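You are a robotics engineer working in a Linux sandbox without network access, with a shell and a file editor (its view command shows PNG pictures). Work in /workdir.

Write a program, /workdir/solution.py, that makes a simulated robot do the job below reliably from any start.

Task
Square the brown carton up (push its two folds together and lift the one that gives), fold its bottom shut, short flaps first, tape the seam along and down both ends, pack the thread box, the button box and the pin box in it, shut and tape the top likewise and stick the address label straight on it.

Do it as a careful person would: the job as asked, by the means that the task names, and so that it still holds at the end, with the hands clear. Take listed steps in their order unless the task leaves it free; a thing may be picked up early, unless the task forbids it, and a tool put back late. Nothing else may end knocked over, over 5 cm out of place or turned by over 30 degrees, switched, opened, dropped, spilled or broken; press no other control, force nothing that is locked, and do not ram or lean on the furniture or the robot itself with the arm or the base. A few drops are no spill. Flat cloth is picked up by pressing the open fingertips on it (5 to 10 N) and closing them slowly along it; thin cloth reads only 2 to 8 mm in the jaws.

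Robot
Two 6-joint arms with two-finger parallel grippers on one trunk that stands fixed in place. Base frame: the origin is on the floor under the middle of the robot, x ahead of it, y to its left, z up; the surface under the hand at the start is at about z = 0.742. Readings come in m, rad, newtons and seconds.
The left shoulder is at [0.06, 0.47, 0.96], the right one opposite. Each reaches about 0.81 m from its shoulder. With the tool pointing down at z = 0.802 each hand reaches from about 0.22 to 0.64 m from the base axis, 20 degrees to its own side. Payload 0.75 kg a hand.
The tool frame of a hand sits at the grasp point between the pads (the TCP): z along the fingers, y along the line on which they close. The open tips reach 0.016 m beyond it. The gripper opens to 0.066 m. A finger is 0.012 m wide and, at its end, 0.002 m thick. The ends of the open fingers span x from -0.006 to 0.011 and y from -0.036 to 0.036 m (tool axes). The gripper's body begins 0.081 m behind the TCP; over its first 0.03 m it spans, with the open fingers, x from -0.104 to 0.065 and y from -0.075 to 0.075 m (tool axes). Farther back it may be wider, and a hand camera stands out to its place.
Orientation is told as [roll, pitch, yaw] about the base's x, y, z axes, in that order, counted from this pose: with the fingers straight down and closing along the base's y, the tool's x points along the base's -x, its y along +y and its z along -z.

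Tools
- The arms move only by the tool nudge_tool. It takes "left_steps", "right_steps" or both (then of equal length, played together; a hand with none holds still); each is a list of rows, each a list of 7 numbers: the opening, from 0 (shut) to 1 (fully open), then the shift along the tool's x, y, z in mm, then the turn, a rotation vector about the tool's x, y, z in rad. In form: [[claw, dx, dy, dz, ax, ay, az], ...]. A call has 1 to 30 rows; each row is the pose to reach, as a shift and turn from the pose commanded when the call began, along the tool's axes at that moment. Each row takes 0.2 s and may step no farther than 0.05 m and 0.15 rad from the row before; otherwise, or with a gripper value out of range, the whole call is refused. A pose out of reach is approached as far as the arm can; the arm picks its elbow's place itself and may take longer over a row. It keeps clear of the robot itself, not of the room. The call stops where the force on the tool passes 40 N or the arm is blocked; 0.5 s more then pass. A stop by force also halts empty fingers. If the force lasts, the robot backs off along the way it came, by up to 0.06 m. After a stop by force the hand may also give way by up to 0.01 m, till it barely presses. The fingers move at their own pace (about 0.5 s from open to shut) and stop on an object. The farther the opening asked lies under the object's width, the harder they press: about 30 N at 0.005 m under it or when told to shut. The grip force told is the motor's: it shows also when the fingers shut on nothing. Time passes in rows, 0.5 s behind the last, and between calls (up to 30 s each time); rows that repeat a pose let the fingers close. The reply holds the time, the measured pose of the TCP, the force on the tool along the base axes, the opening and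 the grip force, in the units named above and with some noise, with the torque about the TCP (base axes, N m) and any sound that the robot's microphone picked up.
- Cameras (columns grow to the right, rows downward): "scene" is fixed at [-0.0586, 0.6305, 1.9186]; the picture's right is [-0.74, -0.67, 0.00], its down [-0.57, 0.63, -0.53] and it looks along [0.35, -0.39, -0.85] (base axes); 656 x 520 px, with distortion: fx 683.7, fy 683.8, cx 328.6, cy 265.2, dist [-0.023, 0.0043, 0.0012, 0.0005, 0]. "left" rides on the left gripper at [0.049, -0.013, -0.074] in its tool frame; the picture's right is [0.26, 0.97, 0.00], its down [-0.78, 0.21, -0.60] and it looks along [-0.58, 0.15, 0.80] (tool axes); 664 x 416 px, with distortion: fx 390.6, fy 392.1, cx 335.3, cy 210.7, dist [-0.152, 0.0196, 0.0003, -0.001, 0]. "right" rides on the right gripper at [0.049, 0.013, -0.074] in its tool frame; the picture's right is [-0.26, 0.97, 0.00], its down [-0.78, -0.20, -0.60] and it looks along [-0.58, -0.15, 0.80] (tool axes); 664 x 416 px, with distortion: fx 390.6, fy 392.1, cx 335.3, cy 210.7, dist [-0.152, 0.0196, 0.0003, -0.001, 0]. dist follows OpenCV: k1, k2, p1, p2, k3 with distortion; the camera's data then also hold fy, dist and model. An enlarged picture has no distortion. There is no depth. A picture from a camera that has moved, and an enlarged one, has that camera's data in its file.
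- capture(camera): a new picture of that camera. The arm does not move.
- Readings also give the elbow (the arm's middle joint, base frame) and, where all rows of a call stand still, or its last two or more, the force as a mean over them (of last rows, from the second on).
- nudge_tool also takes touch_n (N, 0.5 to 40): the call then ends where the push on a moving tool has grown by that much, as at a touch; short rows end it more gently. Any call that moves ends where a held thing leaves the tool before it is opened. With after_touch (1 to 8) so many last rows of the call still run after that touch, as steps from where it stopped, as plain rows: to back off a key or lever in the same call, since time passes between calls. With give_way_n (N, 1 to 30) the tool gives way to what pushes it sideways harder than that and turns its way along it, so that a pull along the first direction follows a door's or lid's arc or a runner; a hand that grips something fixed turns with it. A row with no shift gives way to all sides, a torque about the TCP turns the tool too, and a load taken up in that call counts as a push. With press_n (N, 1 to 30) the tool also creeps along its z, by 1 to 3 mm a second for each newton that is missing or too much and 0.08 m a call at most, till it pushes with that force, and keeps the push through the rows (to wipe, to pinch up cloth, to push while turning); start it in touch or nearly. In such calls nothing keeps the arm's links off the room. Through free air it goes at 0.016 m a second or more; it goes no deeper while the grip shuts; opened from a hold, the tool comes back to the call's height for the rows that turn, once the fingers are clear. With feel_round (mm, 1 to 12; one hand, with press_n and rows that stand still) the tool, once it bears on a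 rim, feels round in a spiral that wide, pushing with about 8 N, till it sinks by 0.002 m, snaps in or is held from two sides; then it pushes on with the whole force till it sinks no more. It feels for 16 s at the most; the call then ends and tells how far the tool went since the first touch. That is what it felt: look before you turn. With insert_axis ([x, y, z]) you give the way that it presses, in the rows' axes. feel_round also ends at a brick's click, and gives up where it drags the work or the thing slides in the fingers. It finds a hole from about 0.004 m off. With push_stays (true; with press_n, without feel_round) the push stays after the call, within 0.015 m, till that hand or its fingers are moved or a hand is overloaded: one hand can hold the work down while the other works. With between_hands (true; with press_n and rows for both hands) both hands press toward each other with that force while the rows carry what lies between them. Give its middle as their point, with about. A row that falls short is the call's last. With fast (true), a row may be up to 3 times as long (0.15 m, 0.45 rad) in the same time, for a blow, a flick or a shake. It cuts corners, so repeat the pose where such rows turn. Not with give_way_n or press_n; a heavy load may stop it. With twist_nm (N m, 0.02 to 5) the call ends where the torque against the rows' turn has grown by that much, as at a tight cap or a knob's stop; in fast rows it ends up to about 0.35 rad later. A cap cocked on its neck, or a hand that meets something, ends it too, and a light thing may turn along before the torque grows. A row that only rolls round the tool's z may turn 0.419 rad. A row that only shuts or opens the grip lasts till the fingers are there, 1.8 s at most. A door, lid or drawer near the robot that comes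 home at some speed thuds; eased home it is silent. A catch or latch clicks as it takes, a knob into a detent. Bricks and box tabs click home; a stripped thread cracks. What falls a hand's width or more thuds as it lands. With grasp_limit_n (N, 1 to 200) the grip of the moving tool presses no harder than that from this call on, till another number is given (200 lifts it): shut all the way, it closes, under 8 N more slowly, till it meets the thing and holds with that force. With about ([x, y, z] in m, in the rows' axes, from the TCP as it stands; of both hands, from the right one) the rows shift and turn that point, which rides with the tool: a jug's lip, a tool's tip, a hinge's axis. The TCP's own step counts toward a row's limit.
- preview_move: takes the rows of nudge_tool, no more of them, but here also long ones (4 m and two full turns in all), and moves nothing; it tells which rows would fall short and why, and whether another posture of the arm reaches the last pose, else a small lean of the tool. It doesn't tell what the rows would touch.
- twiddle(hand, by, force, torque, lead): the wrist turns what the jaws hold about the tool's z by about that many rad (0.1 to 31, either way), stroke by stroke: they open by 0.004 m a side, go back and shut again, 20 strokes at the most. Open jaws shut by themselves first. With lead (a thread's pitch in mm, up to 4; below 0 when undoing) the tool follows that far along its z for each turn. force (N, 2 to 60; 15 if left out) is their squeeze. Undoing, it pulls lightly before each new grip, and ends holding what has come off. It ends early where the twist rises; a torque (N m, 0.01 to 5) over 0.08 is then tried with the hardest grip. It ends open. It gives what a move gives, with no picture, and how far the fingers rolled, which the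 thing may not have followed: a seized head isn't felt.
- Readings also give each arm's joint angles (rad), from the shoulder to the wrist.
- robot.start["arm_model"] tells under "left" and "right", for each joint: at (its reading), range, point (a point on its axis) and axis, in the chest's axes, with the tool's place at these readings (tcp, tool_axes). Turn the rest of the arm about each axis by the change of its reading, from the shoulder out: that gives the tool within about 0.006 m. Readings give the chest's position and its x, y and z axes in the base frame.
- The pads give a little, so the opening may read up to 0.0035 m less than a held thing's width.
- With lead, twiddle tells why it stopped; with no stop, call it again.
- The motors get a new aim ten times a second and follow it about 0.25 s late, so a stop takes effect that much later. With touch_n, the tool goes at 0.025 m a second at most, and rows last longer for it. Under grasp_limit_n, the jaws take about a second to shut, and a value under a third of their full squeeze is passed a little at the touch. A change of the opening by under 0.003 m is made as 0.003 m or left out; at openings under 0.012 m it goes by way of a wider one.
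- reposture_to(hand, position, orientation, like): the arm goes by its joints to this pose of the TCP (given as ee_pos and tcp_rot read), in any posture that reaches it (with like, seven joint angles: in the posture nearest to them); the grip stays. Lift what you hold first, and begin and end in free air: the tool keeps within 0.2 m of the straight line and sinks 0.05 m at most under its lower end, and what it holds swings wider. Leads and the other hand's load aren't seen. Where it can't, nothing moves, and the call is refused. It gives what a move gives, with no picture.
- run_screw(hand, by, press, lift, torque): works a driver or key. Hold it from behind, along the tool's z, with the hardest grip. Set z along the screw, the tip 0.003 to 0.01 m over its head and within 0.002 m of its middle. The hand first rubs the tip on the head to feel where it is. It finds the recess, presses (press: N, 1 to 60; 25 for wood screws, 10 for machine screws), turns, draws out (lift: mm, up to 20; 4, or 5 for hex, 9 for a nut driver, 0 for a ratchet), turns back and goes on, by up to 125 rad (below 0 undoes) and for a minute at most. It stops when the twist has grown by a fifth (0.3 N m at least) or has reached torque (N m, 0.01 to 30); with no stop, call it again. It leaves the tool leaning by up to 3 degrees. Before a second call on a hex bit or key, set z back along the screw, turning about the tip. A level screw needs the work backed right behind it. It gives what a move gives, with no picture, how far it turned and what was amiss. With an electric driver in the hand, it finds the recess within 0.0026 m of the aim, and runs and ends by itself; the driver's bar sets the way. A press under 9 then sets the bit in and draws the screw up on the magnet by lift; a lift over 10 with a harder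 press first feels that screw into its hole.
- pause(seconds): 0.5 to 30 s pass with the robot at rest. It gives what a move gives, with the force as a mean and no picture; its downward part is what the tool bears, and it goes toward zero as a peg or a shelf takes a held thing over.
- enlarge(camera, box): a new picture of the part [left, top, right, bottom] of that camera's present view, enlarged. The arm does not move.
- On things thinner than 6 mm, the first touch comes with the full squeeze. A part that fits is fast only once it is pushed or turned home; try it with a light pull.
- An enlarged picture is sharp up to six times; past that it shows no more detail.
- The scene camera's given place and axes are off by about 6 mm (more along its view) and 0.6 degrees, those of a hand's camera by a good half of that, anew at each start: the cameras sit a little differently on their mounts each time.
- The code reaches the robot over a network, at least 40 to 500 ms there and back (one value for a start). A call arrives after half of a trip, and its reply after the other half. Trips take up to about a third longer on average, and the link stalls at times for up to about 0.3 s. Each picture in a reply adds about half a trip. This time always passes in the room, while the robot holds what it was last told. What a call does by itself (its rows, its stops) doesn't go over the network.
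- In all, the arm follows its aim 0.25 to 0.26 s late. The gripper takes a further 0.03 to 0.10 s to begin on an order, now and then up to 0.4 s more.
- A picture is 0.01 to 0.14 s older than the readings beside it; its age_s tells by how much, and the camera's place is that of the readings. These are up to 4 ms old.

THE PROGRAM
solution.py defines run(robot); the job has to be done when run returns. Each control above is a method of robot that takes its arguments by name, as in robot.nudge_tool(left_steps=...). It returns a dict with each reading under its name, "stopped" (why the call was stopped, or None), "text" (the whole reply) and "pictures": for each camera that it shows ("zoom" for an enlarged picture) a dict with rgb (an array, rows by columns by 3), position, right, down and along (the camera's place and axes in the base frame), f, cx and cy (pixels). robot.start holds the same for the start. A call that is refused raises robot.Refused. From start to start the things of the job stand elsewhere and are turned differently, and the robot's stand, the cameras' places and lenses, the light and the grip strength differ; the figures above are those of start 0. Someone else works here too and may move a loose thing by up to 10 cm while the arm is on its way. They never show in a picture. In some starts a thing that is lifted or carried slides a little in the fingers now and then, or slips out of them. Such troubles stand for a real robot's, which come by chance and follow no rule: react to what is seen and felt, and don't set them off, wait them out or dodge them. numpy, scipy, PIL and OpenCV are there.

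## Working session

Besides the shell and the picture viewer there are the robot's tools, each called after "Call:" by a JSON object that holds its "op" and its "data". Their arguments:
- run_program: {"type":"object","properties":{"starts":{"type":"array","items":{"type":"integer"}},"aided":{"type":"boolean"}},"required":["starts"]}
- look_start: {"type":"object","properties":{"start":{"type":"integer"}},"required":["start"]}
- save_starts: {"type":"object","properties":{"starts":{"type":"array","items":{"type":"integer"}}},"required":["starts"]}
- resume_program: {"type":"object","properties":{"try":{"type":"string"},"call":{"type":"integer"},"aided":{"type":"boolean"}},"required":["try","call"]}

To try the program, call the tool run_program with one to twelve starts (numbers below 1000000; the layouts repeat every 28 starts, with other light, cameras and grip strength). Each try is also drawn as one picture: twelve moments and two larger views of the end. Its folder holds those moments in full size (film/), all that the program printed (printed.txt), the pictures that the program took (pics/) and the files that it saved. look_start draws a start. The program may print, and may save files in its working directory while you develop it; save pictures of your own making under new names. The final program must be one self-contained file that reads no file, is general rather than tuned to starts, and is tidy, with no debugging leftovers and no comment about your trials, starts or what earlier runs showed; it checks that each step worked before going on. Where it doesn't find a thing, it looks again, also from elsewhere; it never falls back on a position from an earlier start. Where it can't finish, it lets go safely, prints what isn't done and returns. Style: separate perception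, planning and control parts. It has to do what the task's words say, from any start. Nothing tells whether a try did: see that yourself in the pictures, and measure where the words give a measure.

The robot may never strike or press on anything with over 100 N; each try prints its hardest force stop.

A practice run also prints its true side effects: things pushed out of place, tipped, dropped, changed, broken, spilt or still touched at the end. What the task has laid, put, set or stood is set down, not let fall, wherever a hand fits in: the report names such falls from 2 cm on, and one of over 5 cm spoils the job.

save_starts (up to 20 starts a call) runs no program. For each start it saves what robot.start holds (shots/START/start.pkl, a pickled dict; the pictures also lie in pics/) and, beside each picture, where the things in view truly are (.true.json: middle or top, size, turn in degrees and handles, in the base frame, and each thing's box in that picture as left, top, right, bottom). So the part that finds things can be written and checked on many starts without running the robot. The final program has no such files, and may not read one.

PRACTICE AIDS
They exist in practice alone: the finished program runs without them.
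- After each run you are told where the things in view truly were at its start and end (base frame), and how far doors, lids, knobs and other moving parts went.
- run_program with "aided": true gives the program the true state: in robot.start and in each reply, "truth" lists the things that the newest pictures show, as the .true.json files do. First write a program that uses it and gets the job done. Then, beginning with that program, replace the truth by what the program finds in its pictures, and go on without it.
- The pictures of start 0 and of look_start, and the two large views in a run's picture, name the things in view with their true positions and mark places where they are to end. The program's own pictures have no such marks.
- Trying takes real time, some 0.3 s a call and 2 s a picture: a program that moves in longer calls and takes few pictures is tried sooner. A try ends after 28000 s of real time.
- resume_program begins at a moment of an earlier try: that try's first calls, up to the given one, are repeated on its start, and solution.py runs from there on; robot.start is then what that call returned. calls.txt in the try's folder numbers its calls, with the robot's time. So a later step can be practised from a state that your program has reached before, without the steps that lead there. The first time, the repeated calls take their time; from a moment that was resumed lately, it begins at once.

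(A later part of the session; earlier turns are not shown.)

Call:
{"op": "run_program", "data": {"starts": [15,7,24,8,21,16,13,1], "aided": true}}

```text
start 15: the program ran to its end; ended at 640 s after 342 calls; force stops 0; side effects: none; picture: runs/076_start15/film.png
truly, at the start (base frame, m): brown carton middle [0.463, 0.07, 0.744], turned -90.0 degrees; thread box middle [0.415, 0.301, 0.757], turned -29.0 degrees; brown carton inside top [0.421, 0.07, 0.815], turned -90.0 degrees; button box middle [0.637, 0.262, 0.756], turned -46.0 degrees; pin box middle [0.379, 0.451, 0.753], turned -121.0 degrees; address label middle [0.354, -0.325, 0.815], turned -98.0 degrees; brown carton back bottom flap middle [0.378, -0.07, 0.753], turned to 0.0 degrees (shut 90.0, open 0.0); brown carton left bottom flap middle [0.383, 0.1, 0.75], turned to 0.0 degrees (shut 90.0, open 0.0); brown carton front bottom flap middle [0.379, 0.07, 0.744], turned to 0.0 degrees (shut 90.0, open 0.0); brown carton back wall middle [0.462, -0.07, 0.753], turned to 178.0 degrees (shut 90.0, open 0.0); brown carton left wall middle [0.463, 0.1, 0.75], turned to 2.0 degrees (shut 90.0, open 0.0); brown carton left top flap middle [0.543, 0.099, 0.75], turned to 0.0 degrees (shut 90.0, open 0.0); brown carton back top flap middle [0.546, -0.071, 0.753], turned to 0.0 degrees (shut 90.0, open 0.0); brown carton front top flap middle [0.547, 0.069, 0.744], turned to 0.0 degrees (shut 90.0, open 0.0); label feeder middle [0.386, -0.329, 0.777], turned -98.0 degrees
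truly, at the end (base frame, m): brown carton middle [0.513, -0.001, 0.744], turned -52.0 degrees; thread box middle [0.415, 0.301, 0.757], turned -29.0 degrees; brown carton inside top [0.48, -0.027, 0.815], turned -52.0 degrees; button box middle [0.637, 0.262, 0.756], turned -46.0 degrees; pin box middle [0.379, 0.451, 0.753], turned -121.0 degrees; address label middle [0.354, -0.325, 0.815], turned -98.0 degrees; brown carton left top flap middle [0.517, 0.125, 0.816], turned to 1.4 degrees (shut 90.0, open 0.0); blue tape gun middle [0.585, -0.398, 0.769], turned 111.0 degrees; label feeder middle [0.386, -0.329, 0.777], turned -98.0 degrees; brown carton right bottom flap middle [0.514, -0.134, 0.815], turned to -0.0 degrees (shut 90.0, open 0.0); brown carton back top flap middle [0.584, 0.044, 0.887], turned to 0.1 degrees (shut 90.0, open 0.0); brown carton back bottom flap middle [0.459, -0.053, 0.911], turned to -42.5 degrees (shut 90.0, open 0.0); brown carton left wall middle [0.453, 0.077, 0.816], turned to 86.8 degrees (shut 90.0, open 0.0); brown carton right wall middle [0.578, -0.085, 0.816], turned to 86.8 degrees (shut 90.0, open 0.0); brown carton back wall middle [0.518, -0.007, 0.887], turned to 93.2 degrees (shut 90.0, open 0.0); brown carton front top flap middle [0.579, 0.05, 0.744], turned to 1.2 degrees (shut 90.0, open 0.0)
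truly, parts that move: brown carton back bottom flap turns from 90 (shut) to 0 (open) degrees: 0 at the start, -83.4 to 0.1 on the way, -42.5 at the end; brown carton left bottom flap turns from 90 (shut) to 0 (open) degrees: 0 at the start, 0 to 0.9 on the way, 0.9 at the end; brown carton front bottom flap turns from 90 (shut) to 0 (open) degrees: 0 at the start, 0 to 1.2 on the way, 1.2 at the end; brown carton back wall turns from 90 (shut) to 0 (open) degrees: 178 at the start, 45 to 178 on the way, 93.2 at the end; brown carton left wall turns from 90 (shut) to 0 (open) degrees: 2 at the start, 2 to 135 on the way, 86.8 at the end; brown carton left top flap turns from 90 (shut) to 0 (open) degrees: 0 at the start, 0 to 1.7 on the way, 1.4 at the end; brown carton back top flap turns from 90 (shut) to 0 (open) degrees: 0 at the start, 0 to 0.1 on the way, 0.1 at the end; brown carton front top flap turns from 90 (shut) to 0 (open) degrees: 0 at the start, 0 to 7.4 on the way, 1.2 at the end

start 7: the program ran to its end; ended at 577 s after 350 calls; force stops 0; side effects: none; picture: runs/076_start7/film.png
truly, at the start (base frame, m): brown carton middle [0.465, 0.108, 0.744], turned -94.0 degrees; thread box middle [0.414, 0.337, 0.757], turned 65.0 degrees; brown carton inside top [0.423, 0.111, 0.815], turned -94.0 degrees; button box middle [0.624, 0.407, 0.756], turned 104.0 degrees; pin box middle [0.518, 0.317, 0.753], turned -51.0 degrees; address label middle [0.455, -0.252, 0.815], turned -69.0 degrees; brown carton back bottom flap middle [0.372, -0.026, 0.753], turned to 0.0 degrees (shut 90.0, open 0.0); brown carton back wall middle [0.456, -0.031, 0.753], turned to 178.0 degrees (shut 90.0, open 0.0); brown carton front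 bottom flap middle [0.381, 0.114, 0.744], turned to 0.0 degrees (shut 90.0, open 0.0); brown carton left bottom flap middle [0.387, 0.144, 0.75], turned to 0.0 degrees (shut 90.0, open 0.0); brown carton back top flap middle [0.54, -0.037, 0.753], turned to 0.0 degrees (shut 90.0, open 0.0); brown carton left wall middle [0.467, 0.138, 0.75], turned to 2.0 degrees (shut 90.0, open 0.0); brown carton front top flap middle [0.549, 0.103, 0.744], turned to 0.0 degrees (shut 90.0, open 0.0); brown carton left top flap middle [0.547, 0.133, 0.75], turned to 0.0 degrees (shut 90.0, open 0.0); label feeder middle [0.486, -0.24, 0.777], turned -69.0 degrees
truly, at the end (base frame, m): brown carton middle [0.465, 0.197, 0.744], turned -97.0 degrees; thread box middle [0.419, 0.51, 0.757], turned 5.0 degrees; brown carton inside top [0.423, 0.202, 0.815], turned -97.0 degrees; button box middle [0.624, 0.407, 0.756], turned 104.0 degrees; pin box middle [0.569, 0.538, 0.753], turned -21.0 degrees; address label middle [0.455, -0.252, 0.815], turned -69.0 degrees; brown carton left bottom flap middle [0.39, 0.237, 0.75], turned to 0.0 degrees (shut 90.0, open 0.0); brown carton front bottom flap middle [0.382, 0.208, 0.744], turned to 0.2 degrees (shut 90.0, open 0.0); brown carton right bottom flap middle [0.364, 0.038, 0.746], turned to -0.0 degrees (shut 90.0, open 0.0); brown carton back bottom flap middle [0.364, 0.069, 0.752], turned to 0.1 degrees (shut 90.0, open 0.0); brown carton back wall middle [0.447, 0.058, 0.753], turned to 178.0 degrees (shut 90.0, open 0.0); brown carton left wall middle [0.469, 0.227, 0.75], turned to 2.0 degrees (shut 90.0, open 0.0); brown carton right top flap middle [0.522, 0.018, 0.746], turned to 0.1 degrees (shut 90.0, open 0.0); brown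 carton back top flap middle [0.53, 0.047, 0.752], turned to 0.1 degrees (shut 90.0, open 0.0); brown carton left top flap middle [0.548, 0.216, 0.75], turned to -0.0 degrees (shut 90.0, open 0.0); brown carton front top flap middle [0.548, 0.186, 0.744], turned to 0.3 degrees (shut 90.0, open 0.0)
truly, parts that move: brown carton back bottom flap turns from 90 (shut) to 0 (open) degrees: 0 at the start, 0 to 0.1 on the way, 0.1 at the end; brown carton back wall turns from 90 (shut) to 0 (open) degrees: 178 at the start, 165.8 to 178 on the way, 178 at the end; brown carton front bottom flap turns from 90 (shut) to 0 (open) degrees: 0 at the start, 0 to 0.2 on the way, 0.2 at the end; brown carton left bottom flap turns from 90 (shut) to 0 (open) degrees: 0 at the start, 0 to 0 on the way, 0 at the end; brown carton back top flap turns from 90 (shut) to 0 (open) degrees: 0 at the start, 0 to 0.1 on the way, 0.1 at the end; brown carton left wall turns from 90 (shut) to 0 (open) degrees: 2 at the start, 2 to 14.2 on the way, 2 at the end; brown carton front top flap turns from 90 (shut) to 0 (open) degrees: 0 at the start, 0 to 0.3 on the way, 0.3 at the end; brown carton left top flap turns from 90 (shut) to 0 (open) degrees: 0 at the start, 0 to 0 on the way, -0 at the end

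start 24: the program ran to its end; ended at 620 s after 232 calls; force stops 0; side effects: none; picture: runs/076_start24/film.png
truly, at the start (base frame, m): brown carton middle [0.467, 0.08, 0.744], turned -95.0 degrees; thread box middle [0.459, 0.338, 0.757], turned -37.0 degrees; brown carton inside top [0.425, 0.083, 0.815], turned -95.0 degrees; button box middle [0.512, 0.441, 0.756], turned -15.0 degrees; pin box middle [0.678, 0.293, 0.753], turned 172.0 degrees; address label middle [0.414, -0.248, 0.815], turned -86.0 degrees; brown carton back bottom flap middle [0.372, -0.053, 0.753], turned to 0.0 degrees (shut 90.0, open 0.0); brown carton right bottom flap middle [0.374, -0.083, 0.746], turned to -0.0 degrees (shut 90.0, open 0.0); brown carton front bottom flap middle [0.383, 0.086, 0.744], turned to 0.0 degrees (shut 90.0, open 0.0); brown carton left bottom flap middle [0.39, 0.116, 0.75], turned to 0.0 degrees (shut 90.0, open 0.0); brown carton back wall middle [0.456, -0.06, 0.753], turned to 178.0 degrees (shut 90.0, open 0.0); brown carton right wall middle [0.453, -0.09, 0.746], turned to 2.0 degrees (shut 90.0, open 0.0); brown carton left wall middle [0.469, 0.11, 0.75], turned to 2.0 degrees (shut 90.0, open 0.0); brown carton back top flap middle [0.539, -0.067, 0.753], turned to 0.0 degrees (shut 90.0, open 0.0); label feeder middle [0.447, -0.245, 0.777], turned -86.0 degrees; brown carton right top flap middle [0.533, -0.096, 0.746], turned to -0.0 degrees (shut 90.0, open 0.0)
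truly, at the end (base frame, m): brown carton middle [0.424, -0.11, 0.861], turned -38.0 degrees; thread box middle [0.459, 0.338, 0.757], turned -37.0 degrees; brown carton inside top [0.468, -0.053, 0.903], turned -38.0 degrees; button box middle [0.512, 0.441, 0.756], turned -15.0 degrees; pin box middle [0.678, 0.293, 0.753], turned 172.0 degrees; address label middle [0.414, -0.248, 0.815], turned -86.0 degrees; brown carton front bottom flap middle [0.424, -0.11, 0.945], turned to -1.4 degrees (shut 90.0, open 0.0); brown carton left bottom flap middle [0.417, -0.013, 0.907], turned to 87.4 degrees (shut 90.0, open 0.0); brown carton back bottom flap middle [0.514, 0.003, 0.945], turned to 0.2 degrees (shut 90.0, open 0.0); brown carton right bottom flap middle [0.522, -0.094, 0.907], turned to 87.9 degrees (shut 90.0, open 0.0); brown carton left wall middle [0.389, 0.009, 0.861], turned to 88.9 degrees (shut 90.0, open 0.0); brown carton right wall middle [0.55, -0.116, 0.861], turned to 88.9 degrees (shut 90.0, open 0.0); brown carton back wall middle [0.514, 0.003, 0.861], turned to 91.1 degrees (shut 90.0, open 0.0); label feeder middle [0.447, -0.245, 0.777], turned -86.0 degrees; brown carton left top flap middle [0.389, 0.009, 0.781], turned to 0.0 degrees (shut 90.0, open 0.0); brown carton front top flap middle [0.425, -0.109, 0.777], turned to 0.6 degrees (shut 90.0, open 0.0)
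truly, parts that move: brown carton back bottom flap turns from 90 (shut) to 0 (open) degrees: 0 at the start, 0 to 0.3 on the way, 0.2 at the end; brown carton right bottom flap turns from 90 (shut) to 0 (open) degrees: -0 at the start, -0 to 145 on the way, 87.9 at the end; brown carton front bottom flap turns from 90 (shut) to 0 (open) degrees: 0 at the start, -1.4 to 0 on the way, -1.4 at the end; brown carton left bottom flap turns from 90 (shut) to 0 (open) degrees: 0 at the start, 0 to 144.5 on the way, 87.4 at the end; brown carton back wall turns from 90 (shut) to 0 (open) degrees: 178 at the start, 45 to 178 on the way, 91.1 at the end; brown carton right wall turns from 90 (shut) to 0 (open) degrees: 2 at the start, 2 to 135 on the way, 88.9 at the end; brown carton left wall turns from 90 (shut) to 0 (open) degrees: 2 at the start, 2 to 135 on the way, 88.9 at the end; brown carton back top flap turns from 90 (shut) to 0 (open) degrees: 0 at the start, 0 to 4.6 on the way, 1.5 at the end

start 8: the program ran to its end; ended at 594 s after 307 calls; force stops 0; side effects: none; picture: runs/076_start8/film.png
truly, at the start (base frame, m): brown carton middle [0.499, 0.094, 0.744], turned -96.0 degrees; thread box middle [0.404, 0.344, 0.757], turned 79.0 degrees; brown carton inside top [0.457, 0.098, 0.815], turned -96.0 degrees; button box middle [0.617, 0.381, 0.756], turned 168.0 degrees; pin box middle [0.558, 0.3, 0.753], turned -179.0 degrees; address label middle [0.406, -0.274, 0.815], turned -83.0 degrees; brown carton back bottom flap middle [0.401, -0.036, 0.753], turned to 0.0 degrees (shut 90.0, open 0.0); brown carton back wall middle [0.484, -0.045, 0.753], turned to 178.0 degrees (shut 90.0, open 0.0); brown carton left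 bottom flap middle [0.422, 0.132, 0.75], turned to 0.0 degrees (shut 90.0, open 0.0); brown carton front bottom flap middle [0.415, 0.103, 0.744], turned to 0.0 degrees (shut 90.0, open 0.0); label feeder middle [0.439, -0.27, 0.777], turned -83.0 degrees; brown carton left wall middle [0.502, 0.124, 0.75], turned to 2.0 degrees (shut 90.0, open 0.0); brown carton back top flap middle [0.567, -0.054, 0.753], turned to 0.0 degrees (shut 90.0, open 0.0); brown carton left top flap middle [0.581, 0.115, 0.75], turned to 0.0 degrees (shut 90.0, open 0.0)
truly, at the end (base frame, m): brown carton middle [0.426, -0.118, 0.861], turned -38.0 degrees; thread box middle [0.404, 0.344, 0.757], turned 79.0 degrees; button box middle [0.617, 0.381, 0.756], turned 168.0 degrees; pin box middle [0.498, 0.433, 0.753], turned 151.0 degrees; address label middle [0.406, -0.274, 0.815], turned -83.0 degrees; brown carton right bottom flap middle [0.523, -0.102, 0.907], turned to 87.5 degrees (shut 90.0, open 0.0); brown carton right wall middle [0.551, -0.124, 0.861], turned to 89.6 degrees (shut 90.0, open 0.0); brown carton front bottom flap middle [0.443, -0.096, 0.931], turned to 52.0 degrees (shut 90.0, open 0.0); label feeder middle [0.439, -0.27, 0.777], turned -83.0 degrees; brown carton back bottom flap middle [0.497, -0.027, 0.931], turned to 52.0 degrees (shut 90.0, open 0.0); brown carton right top flap middle [0.551, -0.124, 0.781], turned to -0.0 degrees (shut 90.0, open 0.0); blue tape gun middle [0.73, -0.329, 0.769], turned 86.0 degrees; brown carton left bottom flap middle [0.418, -0.021, 0.907], turned to 87.3 degrees (shut 90.0, open 0.0); brown carton back wall middle [0.515, -0.005, 0.861], turned to 90.4 degrees (shut 90.0, open 0.0); brown carton left wall middle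 [0.39, 0.0, 0.861], turned to 89.6 degrees (shut 90.0, open 0.0); brown carton back top flap middle [0.515, -0.005, 0.777], turned to -0.5 degrees (shut 90.0, open 0.0)
truly, parts that move: brown carton back bottom flap turns from 90 (shut) to 0 (open) degrees: 0 at the start, -2.3 to 88.7 on the way, 52 at the end; brown carton back wall turns from 90 (shut) to 0 (open) degrees: 178 at the start, 45 to 178 on the way, 90.4 at the end; brown carton left bottom flap turns from 90 (shut) to 0 (open) degrees: 0 at the start, 0 to 144.3 on the way, 87.3 at the end; brown carton front bottom flap turns from 90 (shut) to 0 (open) degrees: 0 at the start, 0 to 88.8 on the way, 52 at the end; brown carton left wall turns from 90 (shut) to 0 (open) degrees: 2 at the start, 2 to 135 on the way, 89.6 at the end; brown carton back top flap turns from 90 (shut) to 0 (open) degrees: 0 at the start, -0.7 to 1.3 on the way, -0.5 at the end; brown carton left top flap turns from 90 (shut) to 0 (open) degrees: 0 at the start, 0 to 0 on the way, 0 at the end; brown carton front top flap turns from 90 (shut) to 0 (open) degrees: 0 at the start, 0 to 4.5 on the way, 1.7 at the end

start 21: the program ran to its end; ended at 701 s after 327 calls; force stops 0; side effects: none; picture: runs/076_start21/film.png
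truly, at the start (base frame, m): brown carton middle [0.461, 0.106, 0.744], turned -89.0 degrees; thread box middle [0.598, 0.343, 0.757], turned 9.0 degrees; brown carton inside top [0.419, 0.105, 0.815], turned -89.0 degrees; button box middle [0.494, 0.413, 0.756], turned -100.0 degrees; pin box middle [0.425, 0.315, 0.753], turned -156.0 degrees; address label middle [0.408, -0.269, 0.815], turned -75.0 degrees; brown carton back bottom flap middle [0.38, -0.036, 0.753], turned to 0.0 degrees (shut 90.0, open 0.0); brown carton right bottom flap middle [0.385, -0.066, 0.746], turned to -0.0 degrees (shut 90.0, open 0.0); brown carton left bottom flap middle [0.381, 0.134, 0.75], turned to 0.0 degrees (shut 90.0, open 0.0); brown carton front bottom flap middle [0.377, 0.104, 0.744], turned to 0.0 degrees (shut 90.0, open 0.0); brown carton left wall middle [0.46, 0.136, 0.75], turned to 2.0 degrees (shut 90.0, open 0.0); brown carton back wall middle [0.464, -0.034, 0.753], turned to 178.0 degrees (shut 90.0, open 0.0); brown carton right wall middle [0.465, -0.065, 0.746], turned to 2.0 degrees (shut 90.0, open 0.0); brown carton left top flap middle [0.54, 0.137, 0.75], turned to 0.0 degrees (shut 90.0, open 0.0); brown carton front top flap middle [0.545, 0.107, 0.744], turned to 0.0 degrees (shut 90.0, open 0.0); brown carton back top flap middle [0.548, -0.032, 0.753], turned to 0.0 degrees (shut 90.0, open 0.0)
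truly, at the end (base frame, m): brown carton middle [0.47, 0.206, 0.744], turned -101.0 degrees; thread box middle [0.598, 0.343, 0.757], turned 9.0 degrees; button box middle [0.482, 0.5, 0.756], turned -160.0 degrees; pin box middle [0.604, 0.452, 0.753], turned 175.0 degrees; address label middle [0.408, -0.269, 0.815], turned -75.0 degrees; brown carton back bottom flap middle [0.388, 0.222, 0.887], turned to 0.0 degrees (shut 90.0, open 0.0); brown carton back wall middle [0.47, 0.206, 0.887], turned to 90.0 degrees (shut 90.0, open 0.0); brown carton left bottom flap middle [0.411, 0.321, 0.816], turned to 0.1 degrees (shut 90.0, open 0.0); brown carton right wall middle [0.45, 0.106, 0.816], turned to 90.0 degrees (shut 90.0, open 0.0); brown carton right bottom flap middle [0.372, 0.121, 0.815], turned to 0.0 degrees (shut 90.0, open 0.0); brown carton left wall middle [0.49, 0.306, 0.816], turned to 90.0 degrees (shut 90.0, open 0.0); brown carton back top flap middle [0.552, 0.19, 0.887], turned to 0.1 degrees (shut 90.0, open 0.0); brown carton right top flap middle [0.529, 0.091, 0.815], turned to 0.1 degrees (shut 90.0, open 0.0); brown carton left top flap middle [0.568, 0.29, 0.816], turned to -0.1 degrees (shut 90.0, open 0.0); brown carton front bottom flap middle [0.388, 0.222, 0.744], turned to 0.2 degrees (shut 90.0, open 0.0); brown carton front top flap middle [0.552, 0.19, 0.744], turned to 0.4 degrees (shut 90.0, open 0.0)
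truly, parts that move: brown carton back bottom flap turns from 90 (shut) to 0 (open) degrees: 0 at the start, 0 to 0 on the way, 0 at the end; brown carton right bottom flap turns from 90 (shut) to 0 (open) degrees: -0 at the start, -0 to -0 on the way, 0 at the end; brown carton left bottom flap turns from 90 (shut) to 0 (open) degrees: 0 at the start, 0 to 0.1 on the way, 0.1 at the end; brown carton front bottom flap turns from 90 (shut) to 0 (open) degrees: 0 at the start, 0 to 0.2 on the way, 0.2 at the end; brown carton left wall turns from 90 (shut) to 0 (open) degrees: 2 at the start, 2 to 135 on the way, 90 at the end; brown carton back wall turns from 90 (shut) to 0 (open) degrees: 178 at the start, 45 to 178 on the way, 90 at the end; brown carton right wall turns from 90 (shut) to 0 (open) degrees: 2 at the start, 2 to 135 on the way, 90 at the end; brown carton left top flap turns from 90 (shut) to 0 (open) degrees: 0 at the start, -0.1 to 0.1 on the way, -0.1 at the end

start 16: the program ran to its end; ended at 618 s after 280 calls; force stops 0; side effects: none; picture: runs/076_start16/film.png
truly, at the start (base frame, m): brown carton middle [0.432, 0.172, 0.744], turned -93.0 degrees; thread box middle [0.305, 0.376, 0.757], turned 69.0 degrees; brown carton inside top [0.39, 0.174, 0.815], turned -93.0 degrees; button box middle [0.297, 0.492, 0.756], turned -89.0 degrees; pin box middle [0.434, 0.391, 0.753], turned -114.0 degrees; address label middle [0.347, -0.192, 0.815], turned -96.0 degrees; brown carton back bottom flap middle [0.342, 0.036, 0.753], turned to 0.0 degrees (shut 90.0, open 0.0); brown carton back wall middle [0.425, 0.033, 0.753], turned to 178.0 degrees (shut 90.0, open 0.0); brown carton front bottom flap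 middle [0.348, 0.176, 0.744], turned to 0.0 degrees (shut 90.0, open 0.0); brown carton left bottom flap middle [0.353, 0.206, 0.75], turned to 0.0 degrees (shut 90.0, open 0.0); brown carton left wall middle [0.433, 0.202, 0.75], turned to 2.0 degrees (shut 90.0, open 0.0); brown carton back top flap middle [0.509, 0.029, 0.753], turned to 0.0 degrees (shut 90.0, open 0.0); label feeder middle [0.379, -0.195, 0.777], turned -96.0 degrees; brown carton front top flap middle [0.515, 0.168, 0.744], turned to 0.0 degrees (shut 90.0, open 0.0); brown carton left top flap middle [0.513, 0.199, 0.75], turned to 0.0 degrees (shut 90.0, open 0.0)
truly, at the end (base frame, m): brown carton middle [0.44, 0.174, 0.744], turned -81.0 degrees; thread box middle [0.305, 0.376, 0.757], turned 69.0 degrees; button box middle [0.297, 0.492, 0.756], turned -89.0 degrees; pin box middle [0.475, 0.449, 0.753], turned -51.0 degrees; address label middle [0.347, -0.192, 0.815], turned -96.0 degrees; brown carton back bottom flap middle [0.357, 0.166, 0.887], turned to 0.0 degrees (shut 90.0, open 0.0); brown carton back wall middle [0.44, 0.179, 0.887], turned to 88.1 degrees (shut 90.0, open 0.0); brown carton left wall middle [0.424, 0.277, 0.816], turned to 91.9 degrees (shut 90.0, open 0.0); brown carton right bottom flap middle [0.377, 0.064, 0.816], turned to -0.0 degrees (shut 90.0, open 0.0); brown carton left bottom flap middle [0.345, 0.265, 0.816], turned to 0.0 degrees (shut 90.0, open 0.0); brown carton right wall middle [0.456, 0.076, 0.816], turned to 91.9 degrees (shut 90.0, open 0.0); brown carton back top flap middle [0.522, 0.192, 0.887], turned to 0.0 degrees (shut 90.0, open 0.0); brown carton left top flap middle [0.503, 0.29, 0.816], turned to 0.0 degrees (shut 90.0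, open 0.0); brown carton right top flap middle [0.535, 0.089, 0.816], turned to -0.0 degrees (shut 90.0, open 0.0); brown carton front bottom flap middle [0.358, 0.161, 0.744], turned to 0.1 degrees (shut 90.0, open 0.0); brown carton front top flap middle [0.523, 0.188, 0.744], turned to 0.0 degrees (shut 90.0, open 0.0)
truly, parts that move: brown carton back bottom flap turns from 90 (shut) to 0 (open) degrees: 0 at the start, 0 to 0 on the way, 0 at the end; brown carton back wall turns from 90 (shut) to 0 (open) degrees: 178 at the start, 45 to 178 on the way, 88.1 at the end; brown carton front bottom flap turns from 90 (shut) to 0 (open) degrees: 0 at the start, 0 to 0.1 on the way, 0.1 at the end; brown carton left bottom flap turns from 90 (shut) to 0 (open) degrees: 0 at the start, 0 to 0 on the way, 0 at the end; brown carton left wall turns from 90 (shut) to 0 (open) degrees: 2 at the start, 2 to 135 on the way, 91.9 at the end; brown carton back top flap turns from 90 (shut) to 0 (open) degrees: 0 at the start, 0 to 0 on the way, 0 at the end; brown carton front top flap turns from 90 (shut) to 0 (open) degrees: 0 at the start, 0 to 0 on the way, 0 at the end; brown carton left top flap turns from 90 (shut) to 0 (open) degrees: 0 at the start, 0 to 0 on the way, 0 at the end

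start 13: the program ran to its end; ended at 1699 s after 751 calls; force stops 2, the hardest at 40 N; side effects: pc label is still touched; pc carton front top is still touched; picture: runs/076_start13/film.png
truly, at the start (base frame, m): brown carton middle [0.397, 0.148, 0.744], turned 2.0 degrees; thread box middle [0.38, 0.367, 0.757], turned -45.0 degrees; brown carton inside top [0.398, 0.106, 0.815], turned 2.0 degrees; button box middle [0.61, 0.355, 0.756], turned -111.0 degrees; pin box middle [0.405, 0.516, 0.753], turned 100.0 degrees; address label middle [0.338, -0.191, 0.815], turned -117.0 degrees; brown carton left bottom flap middle [0.369, 0.067, 0.75], turned to 0.0 degrees (shut 90.0, open 0.0); brown carton front bottom flap middle [0.399, 0.064, 0.744], turned to 0.0 degrees (shut 90.0, open 0.0); brown carton left wall middle [0.367, 0.147, 0.75], turned to 2.0 degrees (shut 90.0, open 0.0); label feeder middle [0.368, -0.206, 0.777], turned -117.0 degrees; brown carton left top flap middle [0.364, 0.227, 0.75], turned to 0.0 degrees (shut 90.0, open 0.0); brown carton front top flap middle [0.394, 0.232, 0.744], turned to 0.0 degrees (shut 90.0, open 0.0); brown carton back top flap middle [0.534, 0.236, 0.753], turned to 0.0 degrees (shut 90.0, open 0.0); brown carton back bottom flap middle [0.539, 0.068, 0.753], turned to 0.0 degrees (shut 90.0, open 0.0); brown carton back wall middle [0.536, 0.152, 0.753], turned to 178.0 degrees (shut 90.0, open 0.0); brown carton right bottom flap middle [0.569, 0.073, 0.746], turned to -0.0 degrees (shut 90.0, open 0.0)
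truly, at the end (base frame, m): brown carton middle [0.384, 0.077, 0.792], turned -14.0 degrees; address label middle [0.378, 0.033, 0.842], turned -104.0 degrees; brown carton front top flap middle [0.376, 0.042, 0.84], turned to 90.3 degrees (shut 90.0, open 0.0); brown carton left top flap middle [0.303, 0.023, 0.836], turned to 90.0 degrees (shut 90.0, open 0.0); brown carton left wall middle [0.268, 0.031, 0.792], turned to 90.3 degrees (shut 90.0, open 0.0); brown carton back top flap middle [0.358, -0.028, 0.84], turned to 90.3 degrees (shut 90.0, open 0.0); brown carton right top flap middle [0.432, -0.008, 0.836], turned to 90.0 degrees (shut 90.0, open 0.0); brown carton right wall middle [0.466, -0.017, 0.792], turned to 90.3 degrees (shut 90.0, open 0.0); brown carton back wall middle [0.35, -0.063, 0.792], turned to 89.7 degrees (shut 90.0, open 0.0); brown carton back bottom flap middle [0.358, -0.028, 0.744], turned to 90.0 degrees (shut 90.0, open 0.0); label feeder middle [0.368, -0.206, 0.777], turned -117.0 degrees; blue tape gun middle [0.552, -0.294, 0.769], turned 90.0 degrees; carton leaflet middle [0.792, 0.089, 0.873], turned -84.0 degrees
truly, parts that move: brown carton left bottom flap turns from 90 (shut) to 0 (open) degrees: 0 at the start, -0.8 to 143.7 on the way, 89.7 at the end; brown carton front bottom flap turns from 90 (shut) to 0 (open) degrees: 0 at the start, -0.1 to 90.3 on the way, 90 at the end; brown carton left wall turns from 90 (shut) to 0 (open) degrees: 2 at the start, 2 to 135 on the way, 90.3 at the end; brown carton left top flap turns from 90 (shut) to 0 (open) degrees: 0 at the start, -0.2 to 140 on the way, 90 at the end; brown carton front top flap turns from 90 (shut) to 0 (open) degrees: 0 at the start, 0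 to 90.3 on the way, 90.3 at the end; brown carton back top flap turns from 90 (shut) to 0 (open) degrees: 0 at the start, -1.2 to 90.3 on the way, 90.3 at the end; brown carton back bottom flap turns from 90 (shut) to 0 (open) degrees: 0 at the start, 0 to 90.4 on the way, 90 at the end; brown carton back wall turns from 90 (shut) to 0 (open) degrees: 178 at the start, 45 to 178 on the way, 89.7 at the end

start 1: the program ran to its end; ended at 561 s after 217 calls; force stops 0; side effects: none; picture: runs/076_start1/film.png
truly, at the start (base frame, m): brown carton middle [0.384, 0.123, 0.744], turned -104.0 degrees; thread box middle [0.326, 0.539, 0.757], turned 128.0 degrees; brown carton inside top [0.343, 0.133, 0.815], turned -104.0 degrees; button box middle [0.416, 0.38, 0.756], turned -155.0 degrees; pin box middle [0.549, 0.357, 0.753], turned -104.0 degrees; address label middle [0.345, -0.204, 0.815], turned -103.0 degrees; brown carton back bottom flap middle [0.27, 0.007, 0.753], turned to 0.0 degrees (shut 90.0, open 0.0); brown carton back wall middle [0.351, -0.013, 0.753], turned to 178.0 degrees (shut 90.0, open 0.0); brown carton front bottom flap middle [0.303, 0.143, 0.744], turned to 0.0 degrees (shut 90.0, open 0.0); brown carton left bottom flap middle [0.314, 0.171, 0.75], turned to 0.0 degrees (shut 90.0, open 0.0); brown carton left wall middle [0.391, 0.152, 0.75], turned to 2.0 degrees (shut 90.0, open 0.0); brown carton back top flap middle [0.433, -0.033, 0.753], turned to 0.0 degrees (shut 90.0, open 0.0); brown carton front top flap middle [0.466, 0.103, 0.744], turned to 0.0 degrees (shut 90.0, open 0.0); brown carton left top flap middle [0.469, 0.133, 0.75], turned to 0.0 degrees (shut 90.0, open 0.0); label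 feeder middle [0.377, -0.211, 0.777], turned -103.0 degrees; blue tape gun middle [0.557, -0.272, 0.769], turned 83.0 degrees
truly, at the end (base frame, m): brown carton middle [0.439, 0.234, 0.744], turned -91.0 degrees; thread box middle [0.326, 0.539, 0.757], turned 128.0 degrees; button box middle [0.349, 0.404, 0.756], turned 175.0 degrees; pin box middle [0.55, 0.502, 0.753], turned -164.0 degrees; address label middle [0.345, -0.204, 0.815], turned -103.0 degrees; brown carton back bottom flap middle [0.355, 0.233, 0.887], turned to 0.0 degrees (shut 90.0, open 0.0); brown carton back wall middle [0.439, 0.232, 0.887], turned to 90.7 degrees (shut 90.0, open 0.0); brown carton right bottom flap middle [0.358, 0.132, 0.815], turned to -0.0 degrees (shut 90.0, open 0.0); brown carton left bottom flap middle [0.36, 0.336, 0.816], turned to 0.0 degrees (shut 90.0, open 0.0); brown carton right wall middle [0.438, 0.131, 0.816], turned to 89.3 degrees (shut 90.0, open 0.0); brown carton left wall middle [0.44, 0.335, 0.816], turned to 89.3 degrees (shut 90.0, open 0.0); brown carton back top flap middle [0.523, 0.231, 0.887], turned to 0.0 degrees (shut 90.0, open 0.0); brown carton left top flap middle [0.52, 0.334, 0.816], turned to 0.0 degrees (shut 90.0, open 0.0); brown carton right top flap middle [0.517, 0.13, 0.815], turned to -0.0 degrees (shut 90.0, open 0.0); brown carton front bottom flap middle [0.355, 0.235, 0.744], turned to 0.0 degrees (shut 90.0, open 0.0); brown carton front top flap middle [0.523, 0.233, 0.744], turned to 0.1 degrees (shut 90.0, open 0.0)
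truly, parts that move: brown carton back bottom flap turns from 90 (shut) to 0 (open) degrees: 0 at the start, 0 to 0 on the way, 0 at the end; brown carton back wall turns from 90 (shut) to 0 (open) degrees: 178 at the start, 45 to 178 on the way, 90.7 at the end; brown carton front bottom flap turns from 90 (shut) to 0 (open) degrees: 0 at the start, 0 to 0 on the way, 0 at the end; brown carton left bottom flap turns from 90 (shut) to 0 (open) degrees: 0 at the start, 0 to 0 on the way, 0 at the end; brown carton left wall turns from 90 (shut) to 0 (open) degrees: 2 at the start, 2 to 135 on the way, 89.3 at the end; brown carton back top flap turns from 90 (shut) to 0 (open) degrees: 0 at the start, 0 to 0 on the way, 0 at the end; brown carton front top flap turns from 90 (shut) to 0 (open) degrees: 0 at the start, 0 to 0.1 on the way, 0.1 at the end; brown carton left top flap turns from 90 (shut) to 0 (open) degrees: 0 at the start, 0 to 0 on the way, 0 at the end
```

```bash
cd /workdir; for s in 15 7 24 8; do echo "=== $s"; grep -v 'recognise\|heard rip\| roll ' runs/076_start$s/log.txt | sed 's/np.float64//g' | cut -c1-200 | tail -42; done
```

```text
=== 15
[68] CKPT 1 t=150 real=126 cpu=5
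[68] lay out [0.467 0.07  0.745] -90.0932953526167 [0.52  0.1   0.745] -90.0 [(2.6172970376502307), (0.1673773805270115)]
[83] lay out [0.52  0.101 0.745] -89.73982661223604 [0.52  0.1   0.745] -90.0 [(0.16855204861570258), (0.1673773805270115)]
[114] prise 0.3413 0.0116
[124] track [0.517 0.094 0.815] -90 [92.  5.  0. -0.  1.] 0.91
[124]    true (array([0.513, 0.09 , 0.816]), -90.0) lw=92 rw=92 ([0.513, 0.088, 0.744], -90.0, 0)
[124] CKPT 2 t=269 real=249 cpu=12
[131] track [0.517 0.093 0.815] -90 [92.  3.  0. -1.  0.] 0.95
[131]    true (array([0.513, 0.09 , 0.816]), -90.0) lw=92 rw=92 ([0.513, 0.088, 0.744], -90.0, 0)
[147] track [0.554 0.025 0.861] -53 [ 90.   9.   4.   0. -14.] 0.29
[147]    true (array([ 0.516, -0.004,  0.816]), -52.0) Kbf=-42 fbf=1 ltf=1 lw=87 rw=87 ([0.513, -0.001, 0.744], -52.0, 0)
[152] track [0.553 0.025 0.861] -53 [88. -5. -1.  2.  3.] 0.27
[152]    true (array([ 0.516, -0.004,  0.816]), -52.0) Kbf=-42 fbf=1 ltf=1 lw=87 rw=87 ([0.513, -0.001, 0.744], -52.0, 0)
[157] track [0.553 0.026 0.861] -53 [87. -5.  1. -1. -6.] 0.21
[157]    true (array([ 0.516, -0.004,  0.816]), -52.0) Kbf=-42 ltf=1 lw=87 rw=87 ([0.513, -0.001, 0.744], -52.0, 0)
[157] Trying again, as the carton does not look as it should.
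[168] track [0.554 0.025 0.861] -53 [ 89.  35. 104.  66.  90.] 0.37
[168]    true (array([ 0.516, -0.004,  0.816]), -52.0) Kbf=-42 fbf=1 ltf=1 lw=87 rw=87 ([0.513, -0.001, 0.744], -52.0, 0)
[168] CKPT 3 t=352 real=330 cpu=20
[168] fold 0.0
[175] track [0.55  0.023 0.861] -50 [ 86.  35. 104.  69.  89.] 0.45
[175]    true (array([ 0.516, -0.004,  0.816]), -52.0) Kbf=-42 fbf=1 ftf=1 ltf=1 lw=87 ([0.513, -0.001, 0.744], -52.0, 0)
[175] fold 1.2734504383359997
[180] track [0.555 0.026 0.861] -52 [ 90.  26. 104.  67.  88.] 0.34
[180]    true (array([ 0.516, -0.004,  0.816]), -52.0) Kbf=-42 fbf=1 ftf=1 ltf=1 lw=87 rw=87 ([0.513, -0.001, 0.744], -52.0, 0)
[185] track [0.55  0.026 0.861] -50 [ 89.  37. 102.  73.  87.] 0.28
[185]    true (array([ 0.516, -0.004,  0.816]), -52.0) Kbf=-42 fbf=1 ltf=1 lw=87 rw=87 ([0.513, -0.001, 0.744], -52.0, 0)
[190] track [0.553 0.026 0.861] -53 [ 89.  35. 105.  63.  87.] 0.3
[190]    true (array([ 0.516, -0.004,  0.816]), -52.0) Kbf=-42 fbf=1 ltf=1 lw=87 rw=87 ([0.513, -0.001, 0.744], -52.0, 0)
[195] track [0.553 0.027 0.861] -53 [ 89.  31. 103.  69.  87.] 0.32
[195]    true (array([ 0.516, -0.004,  0.816]), -52.0) Kbf=-42 fbf=1 ltf=1 lw=87 rw=87 ([0.513, -0.001, 0.744], -52.0, 0)
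[195] Trying again, as the carton does not look as it should.
[204] track [0.554 0.025 0.861] -53 [89. 82. 89. 86. 89.] 0.35
[204]    true (array([ 0.516, -0.004,  0.816]), -52.0) Kbf=-42 fbf=1 ltf=1 lw=87 rw=87 ([0.513, -0.001, 0.744], -52.0, 0)
[204] CKPT 4 t=412 real=380 cpu=27
[215] Trying again, as the right hand cannot reach [ 0.624 -0.437  0.902].
[242] Trying again, as the right hand cannot reach [ 0.626 -0.438  0.762].
[269] Trying again, as the right hand cannot reach [ 0.626 -0.438  0.762].
[296] Trying again, as the right hand cannot reach [ 0.626 -0.439  0.762].
[323] Trying again, as the right hand cannot reach [ 0.626 -0.438  0.762].
[342] TROUBLE 5 the right hand cannot reach [ 0.626 -0.438  0.762] ['<lambda>:87', 'tape_up:64', 'persist:26']
[342] CKPT trouble t=640 real=562 cpu=32
=== 7
[47] CKPT 0 t=117 real=94 cpu=3
[61] CKPT 1 t=136 real=116 cpu=5
[61] lay out [0.465 0.103 0.745] -94.06756976092028 [0.46  0.2   0.745] -100.0 [(3.7467896801817884), (0.23148797197466742)]
[75] lay out [0.465 0.103 0.745] -94.06756976092028 [0.46  0.2   0.745] -100.0 [(3.7467896801817884), (0.23148797197466742)]
[90] lay out [0.465 0.103 0.745] -94.06756976092028 [0.46  0.2   0.745] -100.0 [(3.7467896801817884), (0.23148797197466742)]
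[106] lay out [0.467 0.196 0.745] -100.0707062181396 [0.46  0.2   0.745] -100.0 [(0.22736534657819438), (0.23148797197466742)]
[134] prise 0.3407 0.003
[135] Trying again, as the fold did not give.
[146] track [0.455 0.127 0.748] -100 [ 2.  5.  0.  0. -3.] 0.73
[146]    true (array([0.454, 0.131, 0.748]), -99.0) lw=2 ([0.466, 0.2, 0.744], -99.0, 0)
[146] lay out [0.467 0.196 0.745] -99.81064101731378 [0.46  0.2   0.745] -100.0 [(0.22725397978022208), (0.23148797197466742)]
[170] prise 0.3407 0.0015
[171] Trying again, as the fold did not give.
[182] track [0.456 0.125 0.748] -99 [ 2.  4.  0.  1. -3.] 0.72
[182]    true (array([0.456, 0.13 , 0.748]), -99.0) lw=2 ([0.467, 0.199, 0.744], -99.0, 0)
[182] lay out [0.468 0.194 0.745] -99.37151636915625 [0.46  0.2   0.745] -100.0 [(0.22562630394530528), (0.23148797197466742)]
[210] prise 0.3411 0.0008
[211] Trying again, as the fold did not give.
[222] track [0.457 0.123 0.748] -99 [ 2.  5.  0.  1. -3.] 0.72
[222]    true (array([0.456, 0.128, 0.748]), -98.0) lw=2 ([0.466, 0.197, 0.744], -98.0, 0)
[222] lay out [0.467 0.192 0.745] -98.55348842372238 [0.46  0.2   0.745] -100.0 [(0.23024729644261513), (0.23148797197466742)]
[253] prise 0.3398 0.0003
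[254] Trying again, as the fold did not give.
[265] track [0.457 0.123 0.748] -98 [ 2.  5.  0. -1. -3.] 0.7
[265]    true (array([0.456, 0.126, 0.748]), -98.0) lw=2 ([0.466, 0.196, 0.744], -98.0, 0)
[265] lay out [0.467 0.192 0.745] -98.28703503528547 [0.46  0.2   0.745] -100.0 [(0.24197531397291536), (0.23148797197466742)]
[297] prise 0.3396 0.0024
[298] Trying again, as the fold did not give.
[309] track [0.457 0.122 0.748] -98 [ 2.  5.  0. -2. -4.] 0.71
[309]    true (array([0.456, 0.127, 0.748]), -98.0) lw=2 ([0.466, 0.196, 0.744], -98.0, 0)
[309] lay out [0.467 0.191 0.745] -98.35894320380962 [0.46  0.2   0.745] -100.0 [(0.2473482188871088), (0.23148797197466742)]
[338] prise 0.3407 0.0028
[339] Trying again, as the fold did not give.
[350] track [0.457 0.123 0.748] -98 [ 2.  5.  0. -1. -3.] 0.69
[350]    true (array([0.456, 0.128, 0.748]), -97.0) lw=2 ([0.465, 0.197, 0.744], -97.0, 0)
[350] TROUBLE 2 the fold did not give ['<lambda>:87', 'square_carton:47', 'persist:26']
[350] CKPT trouble t=576 real=526 cpu=42
=== 24
[77] lay out [0.561 0.101 0.745] -90.26960791006367 [0.56  0.1   0.745] -90.0 [(0.28634009722168835), (0.26085714955455946)]
[104] prise 0.3408 0.011
[114] track [0.558 0.093 0.815] -90 [92.  3. -0. -2. -2.] 0.61
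[114]    true (array([0.559, 0.094, 0.816]), -90.0) lw=92 rw=92 ([0.559, 0.091, 0.744], -90.0, 0)
[114] CKPT 2 t=286 real=254 cpu=14
[121] track [0.558 0.094 0.815] -90 [92.  3. -1.  3. -0.] 0.77
[121]    true (array([0.559, 0.094, 0.816]), -90.0) lw=92 rw=92 ([0.559, 0.091, 0.744], -90.0, 0)
[138] track [ 0.471 -0.053  0.861] -36 [88. -2. -0.  2.  1.] 0.48
[138]    true (array([ 0.474, -0.052,  0.861]), -36.0) lw=87 rw=87 ([0.429, -0.109, 0.861], -36.0, 90)
[138] CKPT 3 t=342 real=300 cpu=17
[138] fold 0.22337619749092907
[143] track [ 0.472 -0.052  0.861] -36 [88. -2. -3.  2.  1.] 0.48
[143]    true (array([ 0.474, -0.052,  0.861]), -36.0) lw=87 rw=87 ([0.429, -0.109, 0.861], -36.0, 90)
[154] track [ 0.47  -0.053  0.861] -37 [90. -3. 44.  1. 85.] 0.46
[154]    true (array([ 0.473, -0.053,  0.861]), -37.0) lbf=87 lw=90 rbf=88 rw=90 ([0.43, -0.111, 0.861], -37.0, 90)
[154] fold 0.2009167723982239
[159] track [ 0.47  -0.053  0.861] -37 [91. -2. 47.  2. 86.] 0.5
[159]    true (array([ 0.473, -0.053,  0.861]), -37.0) lbf=87 lw=90 rbf=88 rw=90 ([0.43, -0.111, 0.861], -37.0, 90)
[170] track [ 0.47  -0.056  0.861] -38 [89. -4. 47.  2. 86.] 0.46
[170]    true (array([ 0.472, -0.056,  0.861]), -38.0) ftf=1 lbf=88 lw=90 rbf=88 rw=90 ([0.428, -0.113, 0.861], -38.0, 90)
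[170] fold 0.17960800000145055
[175] track [ 0.47  -0.055  0.861] -38 [90. -3. 71.  3. 88.] 0.55
[175]    true (array([ 0.472, -0.056,  0.861]), -38.0) lbf=88 lw=90 rbf=88 rw=90 ([0.428, -0.113, 0.861], -38.0, 90)
[186] track [ 0.468 -0.054  0.861] -37 [91. -5. 45.  2. 86.] 0.48
[186]    true (array([ 0.47 , -0.054,  0.861]), -37.0) fbf=-1 ftf=1 lbf=88 lw=90 rbf=88 rw=90 ([0.426, -0.111, 0.861], -37.0, 90)
[186] fold 0.17711746226097863
[191] track [ 0.467 -0.054  0.861] -38 [91. -3. 45.  2. 87.] 0.51
[191]    true (array([ 0.47 , -0.054,  0.861]), -37.0) fbf=-1 lbf=88 lw=90 rbf=88 rw=90 ([0.426, -0.111, 0.861], -37.0, 90)
[202] track [ 0.467 -0.053  0.861] -38 [91. -4. 46.  1. 86.] 0.49
[202]    true (array([ 0.469, -0.053,  0.861]), -38.0) fbf=-1 lbf=88 lw=90 rbf=88 rw=90 ([0.425, -0.11, 0.861], -38.0, 90)
[202] fold 0.15451811976566077
[207] track [ 0.466 -0.053  0.861] -38 [91. -3. 70.  2. 87.] 0.53
[207]    true (array([ 0.469, -0.053,  0.861]), -38.0) fbf=-1 lbf=88 lw=90 rbf=88 rw=90 ([0.425, -0.11, 0.861], -38.0, 90)
[218] track [ 0.468 -0.054  0.861] -38 [90. -5. 45.  2. 85.] 0.48
[218]    true (array([ 0.469, -0.054,  0.861]), -38.0) fbf=-1 lbf=87 lw=90 rbf=88 rw=90 ([0.424, -0.11, 0.861], -38.0, 90)
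[218] fold 0.1511822000622738
[223] track [ 0.467 -0.054  0.861] -39 [90. -3. 70.  2. 88.] 0.54
[223]    true (array([ 0.469, -0.054,  0.861]), -38.0) fbf=-1 lbf=87 lw=90 rbf=88 rw=90 ([0.424, -0.11, 0.861], -38.0, 90)
[232] track [ 0.468 -0.054  0.861] -38 [90. -4. 47.  2. 86.] 0.49
[232]    true (array([ 0.469, -0.054,  0.861]), -38.0) fbf=-1 lbf=87 lw=89 rbf=88 rw=89 ([0.424, -0.11, 0.861], -38.0, 90)
[232] TROUBLE 4 it did not work ['<lambda>:87', 'shut_flaps:58', 'persist:26']
[232] CKPT trouble t=619 real=562 cpu=30
=== 8
[49] CKPT 0 t=119 real=92 cpu=3
[66] CKPT 1 t=139 real=117 cpu=6
[66] lay out [0.499 0.091 0.745] -95.9984260895303 [0.56  0.1   0.745] -90.0 [(3.1224633853489454), (0.06192233991734013)]
[82] lay out [0.499 0.091 0.745] -95.9984260895303 [0.56  0.1   0.745] -90.0 [(3.1224633853489454), (0.06192233991734013)]
[97] lay out [0.56  0.102 0.745] -90.20391860369871 [0.56  0.1   0.745] -90.0 [(0.07945355133948748), (0.06192233991734013)]
[121] prise 0.3419 0.0111
[131] track [0.557 0.094 0.815] -90 [92.  2. -0.  1. -1.] 0.84
[131]    true (array([0.557, 0.096, 0.816]), -90.0) lw=92 rw=92 ([0.557, 0.094, 0.744], -90.0, 0)
[131] CKPT 2 t=283 real=255 cpu=10
[139] track [0.557 0.093 0.815] -90 [91.  2.  1. -1. -1.] 0.92
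[139]    true (array([0.557, 0.096, 0.816]), -90.0) lw=92 rw=92 ([0.557, 0.094, 0.744], -90.0, 0)
[156] track [ 0.469 -0.066  0.861] -37 [88. -0. -1. -1.  0.] 0.76
[156]    true (array([ 0.47 , -0.065,  0.861]), -36.0) Kbf=-1 ftf=1 lw=88 rw=88 ([0.425, -0.121, 0.861], -36.0, 90)
[156] CKPT 3 t=329 real=295 cpu=12
[156] fold 0.1920766952448711
[161] track [ 0.47  -0.066  0.861] -36 [88. -1. -0. -0. -1.] 0.77
[161]    true (array([ 0.47 , -0.065,  0.861]), -36.0) Kbf=-1 lw=88 rw=88 ([0.425, -0.121, 0.861], -36.0, 90)
[172] track [ 0.468 -0.067  0.861] -38 [89. -1. 85. -1. 87.] 0.8
[172]    true (array([ 0.468, -0.065,  0.861]), -37.0) Kbf=-1 ftf=1 lbf=87 lw=89 rbf=88 rw=89 ([0.424, -0.122, 0.861], -37.0, 90)
[172] fold 0.31419661232407836
[177] track [ 0.468 -0.067  0.861] -37 [90.  0. 85. -2. 87.] 0.82
[177]    true (array([ 0.468, -0.065,  0.861]), -37.0) Kbf=-1 ftf=1 lbf=87 lw=89 rbf=88 rw=89 ([0.424, -0.122, 0.861], -37.0, 90)
[188] track [ 0.47  -0.063  0.861] -37 [90. 52. 81. 52. 86.] 0.81
[188]    true (array([ 0.471, -0.062,  0.861]), -38.0) Kbf=52 fbf=52 ftf=2 lbf=87 lw=90 rbf=88 rw=90 ([0.426, -0.118, 0.861], -38.0, 90)
[188] CKPT 4 t=406 real=370 cpu=14
[188] Trying again, as the right hand cannot reach [ 0.742 -0.385  0.832].
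[207] Trying again, as the right hand cannot reach [ 0.742 -0.386  0.832].
[227] Trying again, as the right hand cannot reach [ 0.742 -0.385  0.832].
[247] Trying again, as the right hand cannot reach [ 0.742 -0.385  0.832].
[267] Trying again, as the right hand cannot reach [ 0.742 -0.385  0.832].
[287] Trying again, as the right hand cannot reach [ 0.742 -0.385  0.832].
[307] TROUBLE 5 the right hand cannot reach [ 0.742 -0.385  0.832] ['<lambda>:87', 'tape_up:64', 'persist:26']
[307] CKPT trouble t=594 real=520 cpu=18
```

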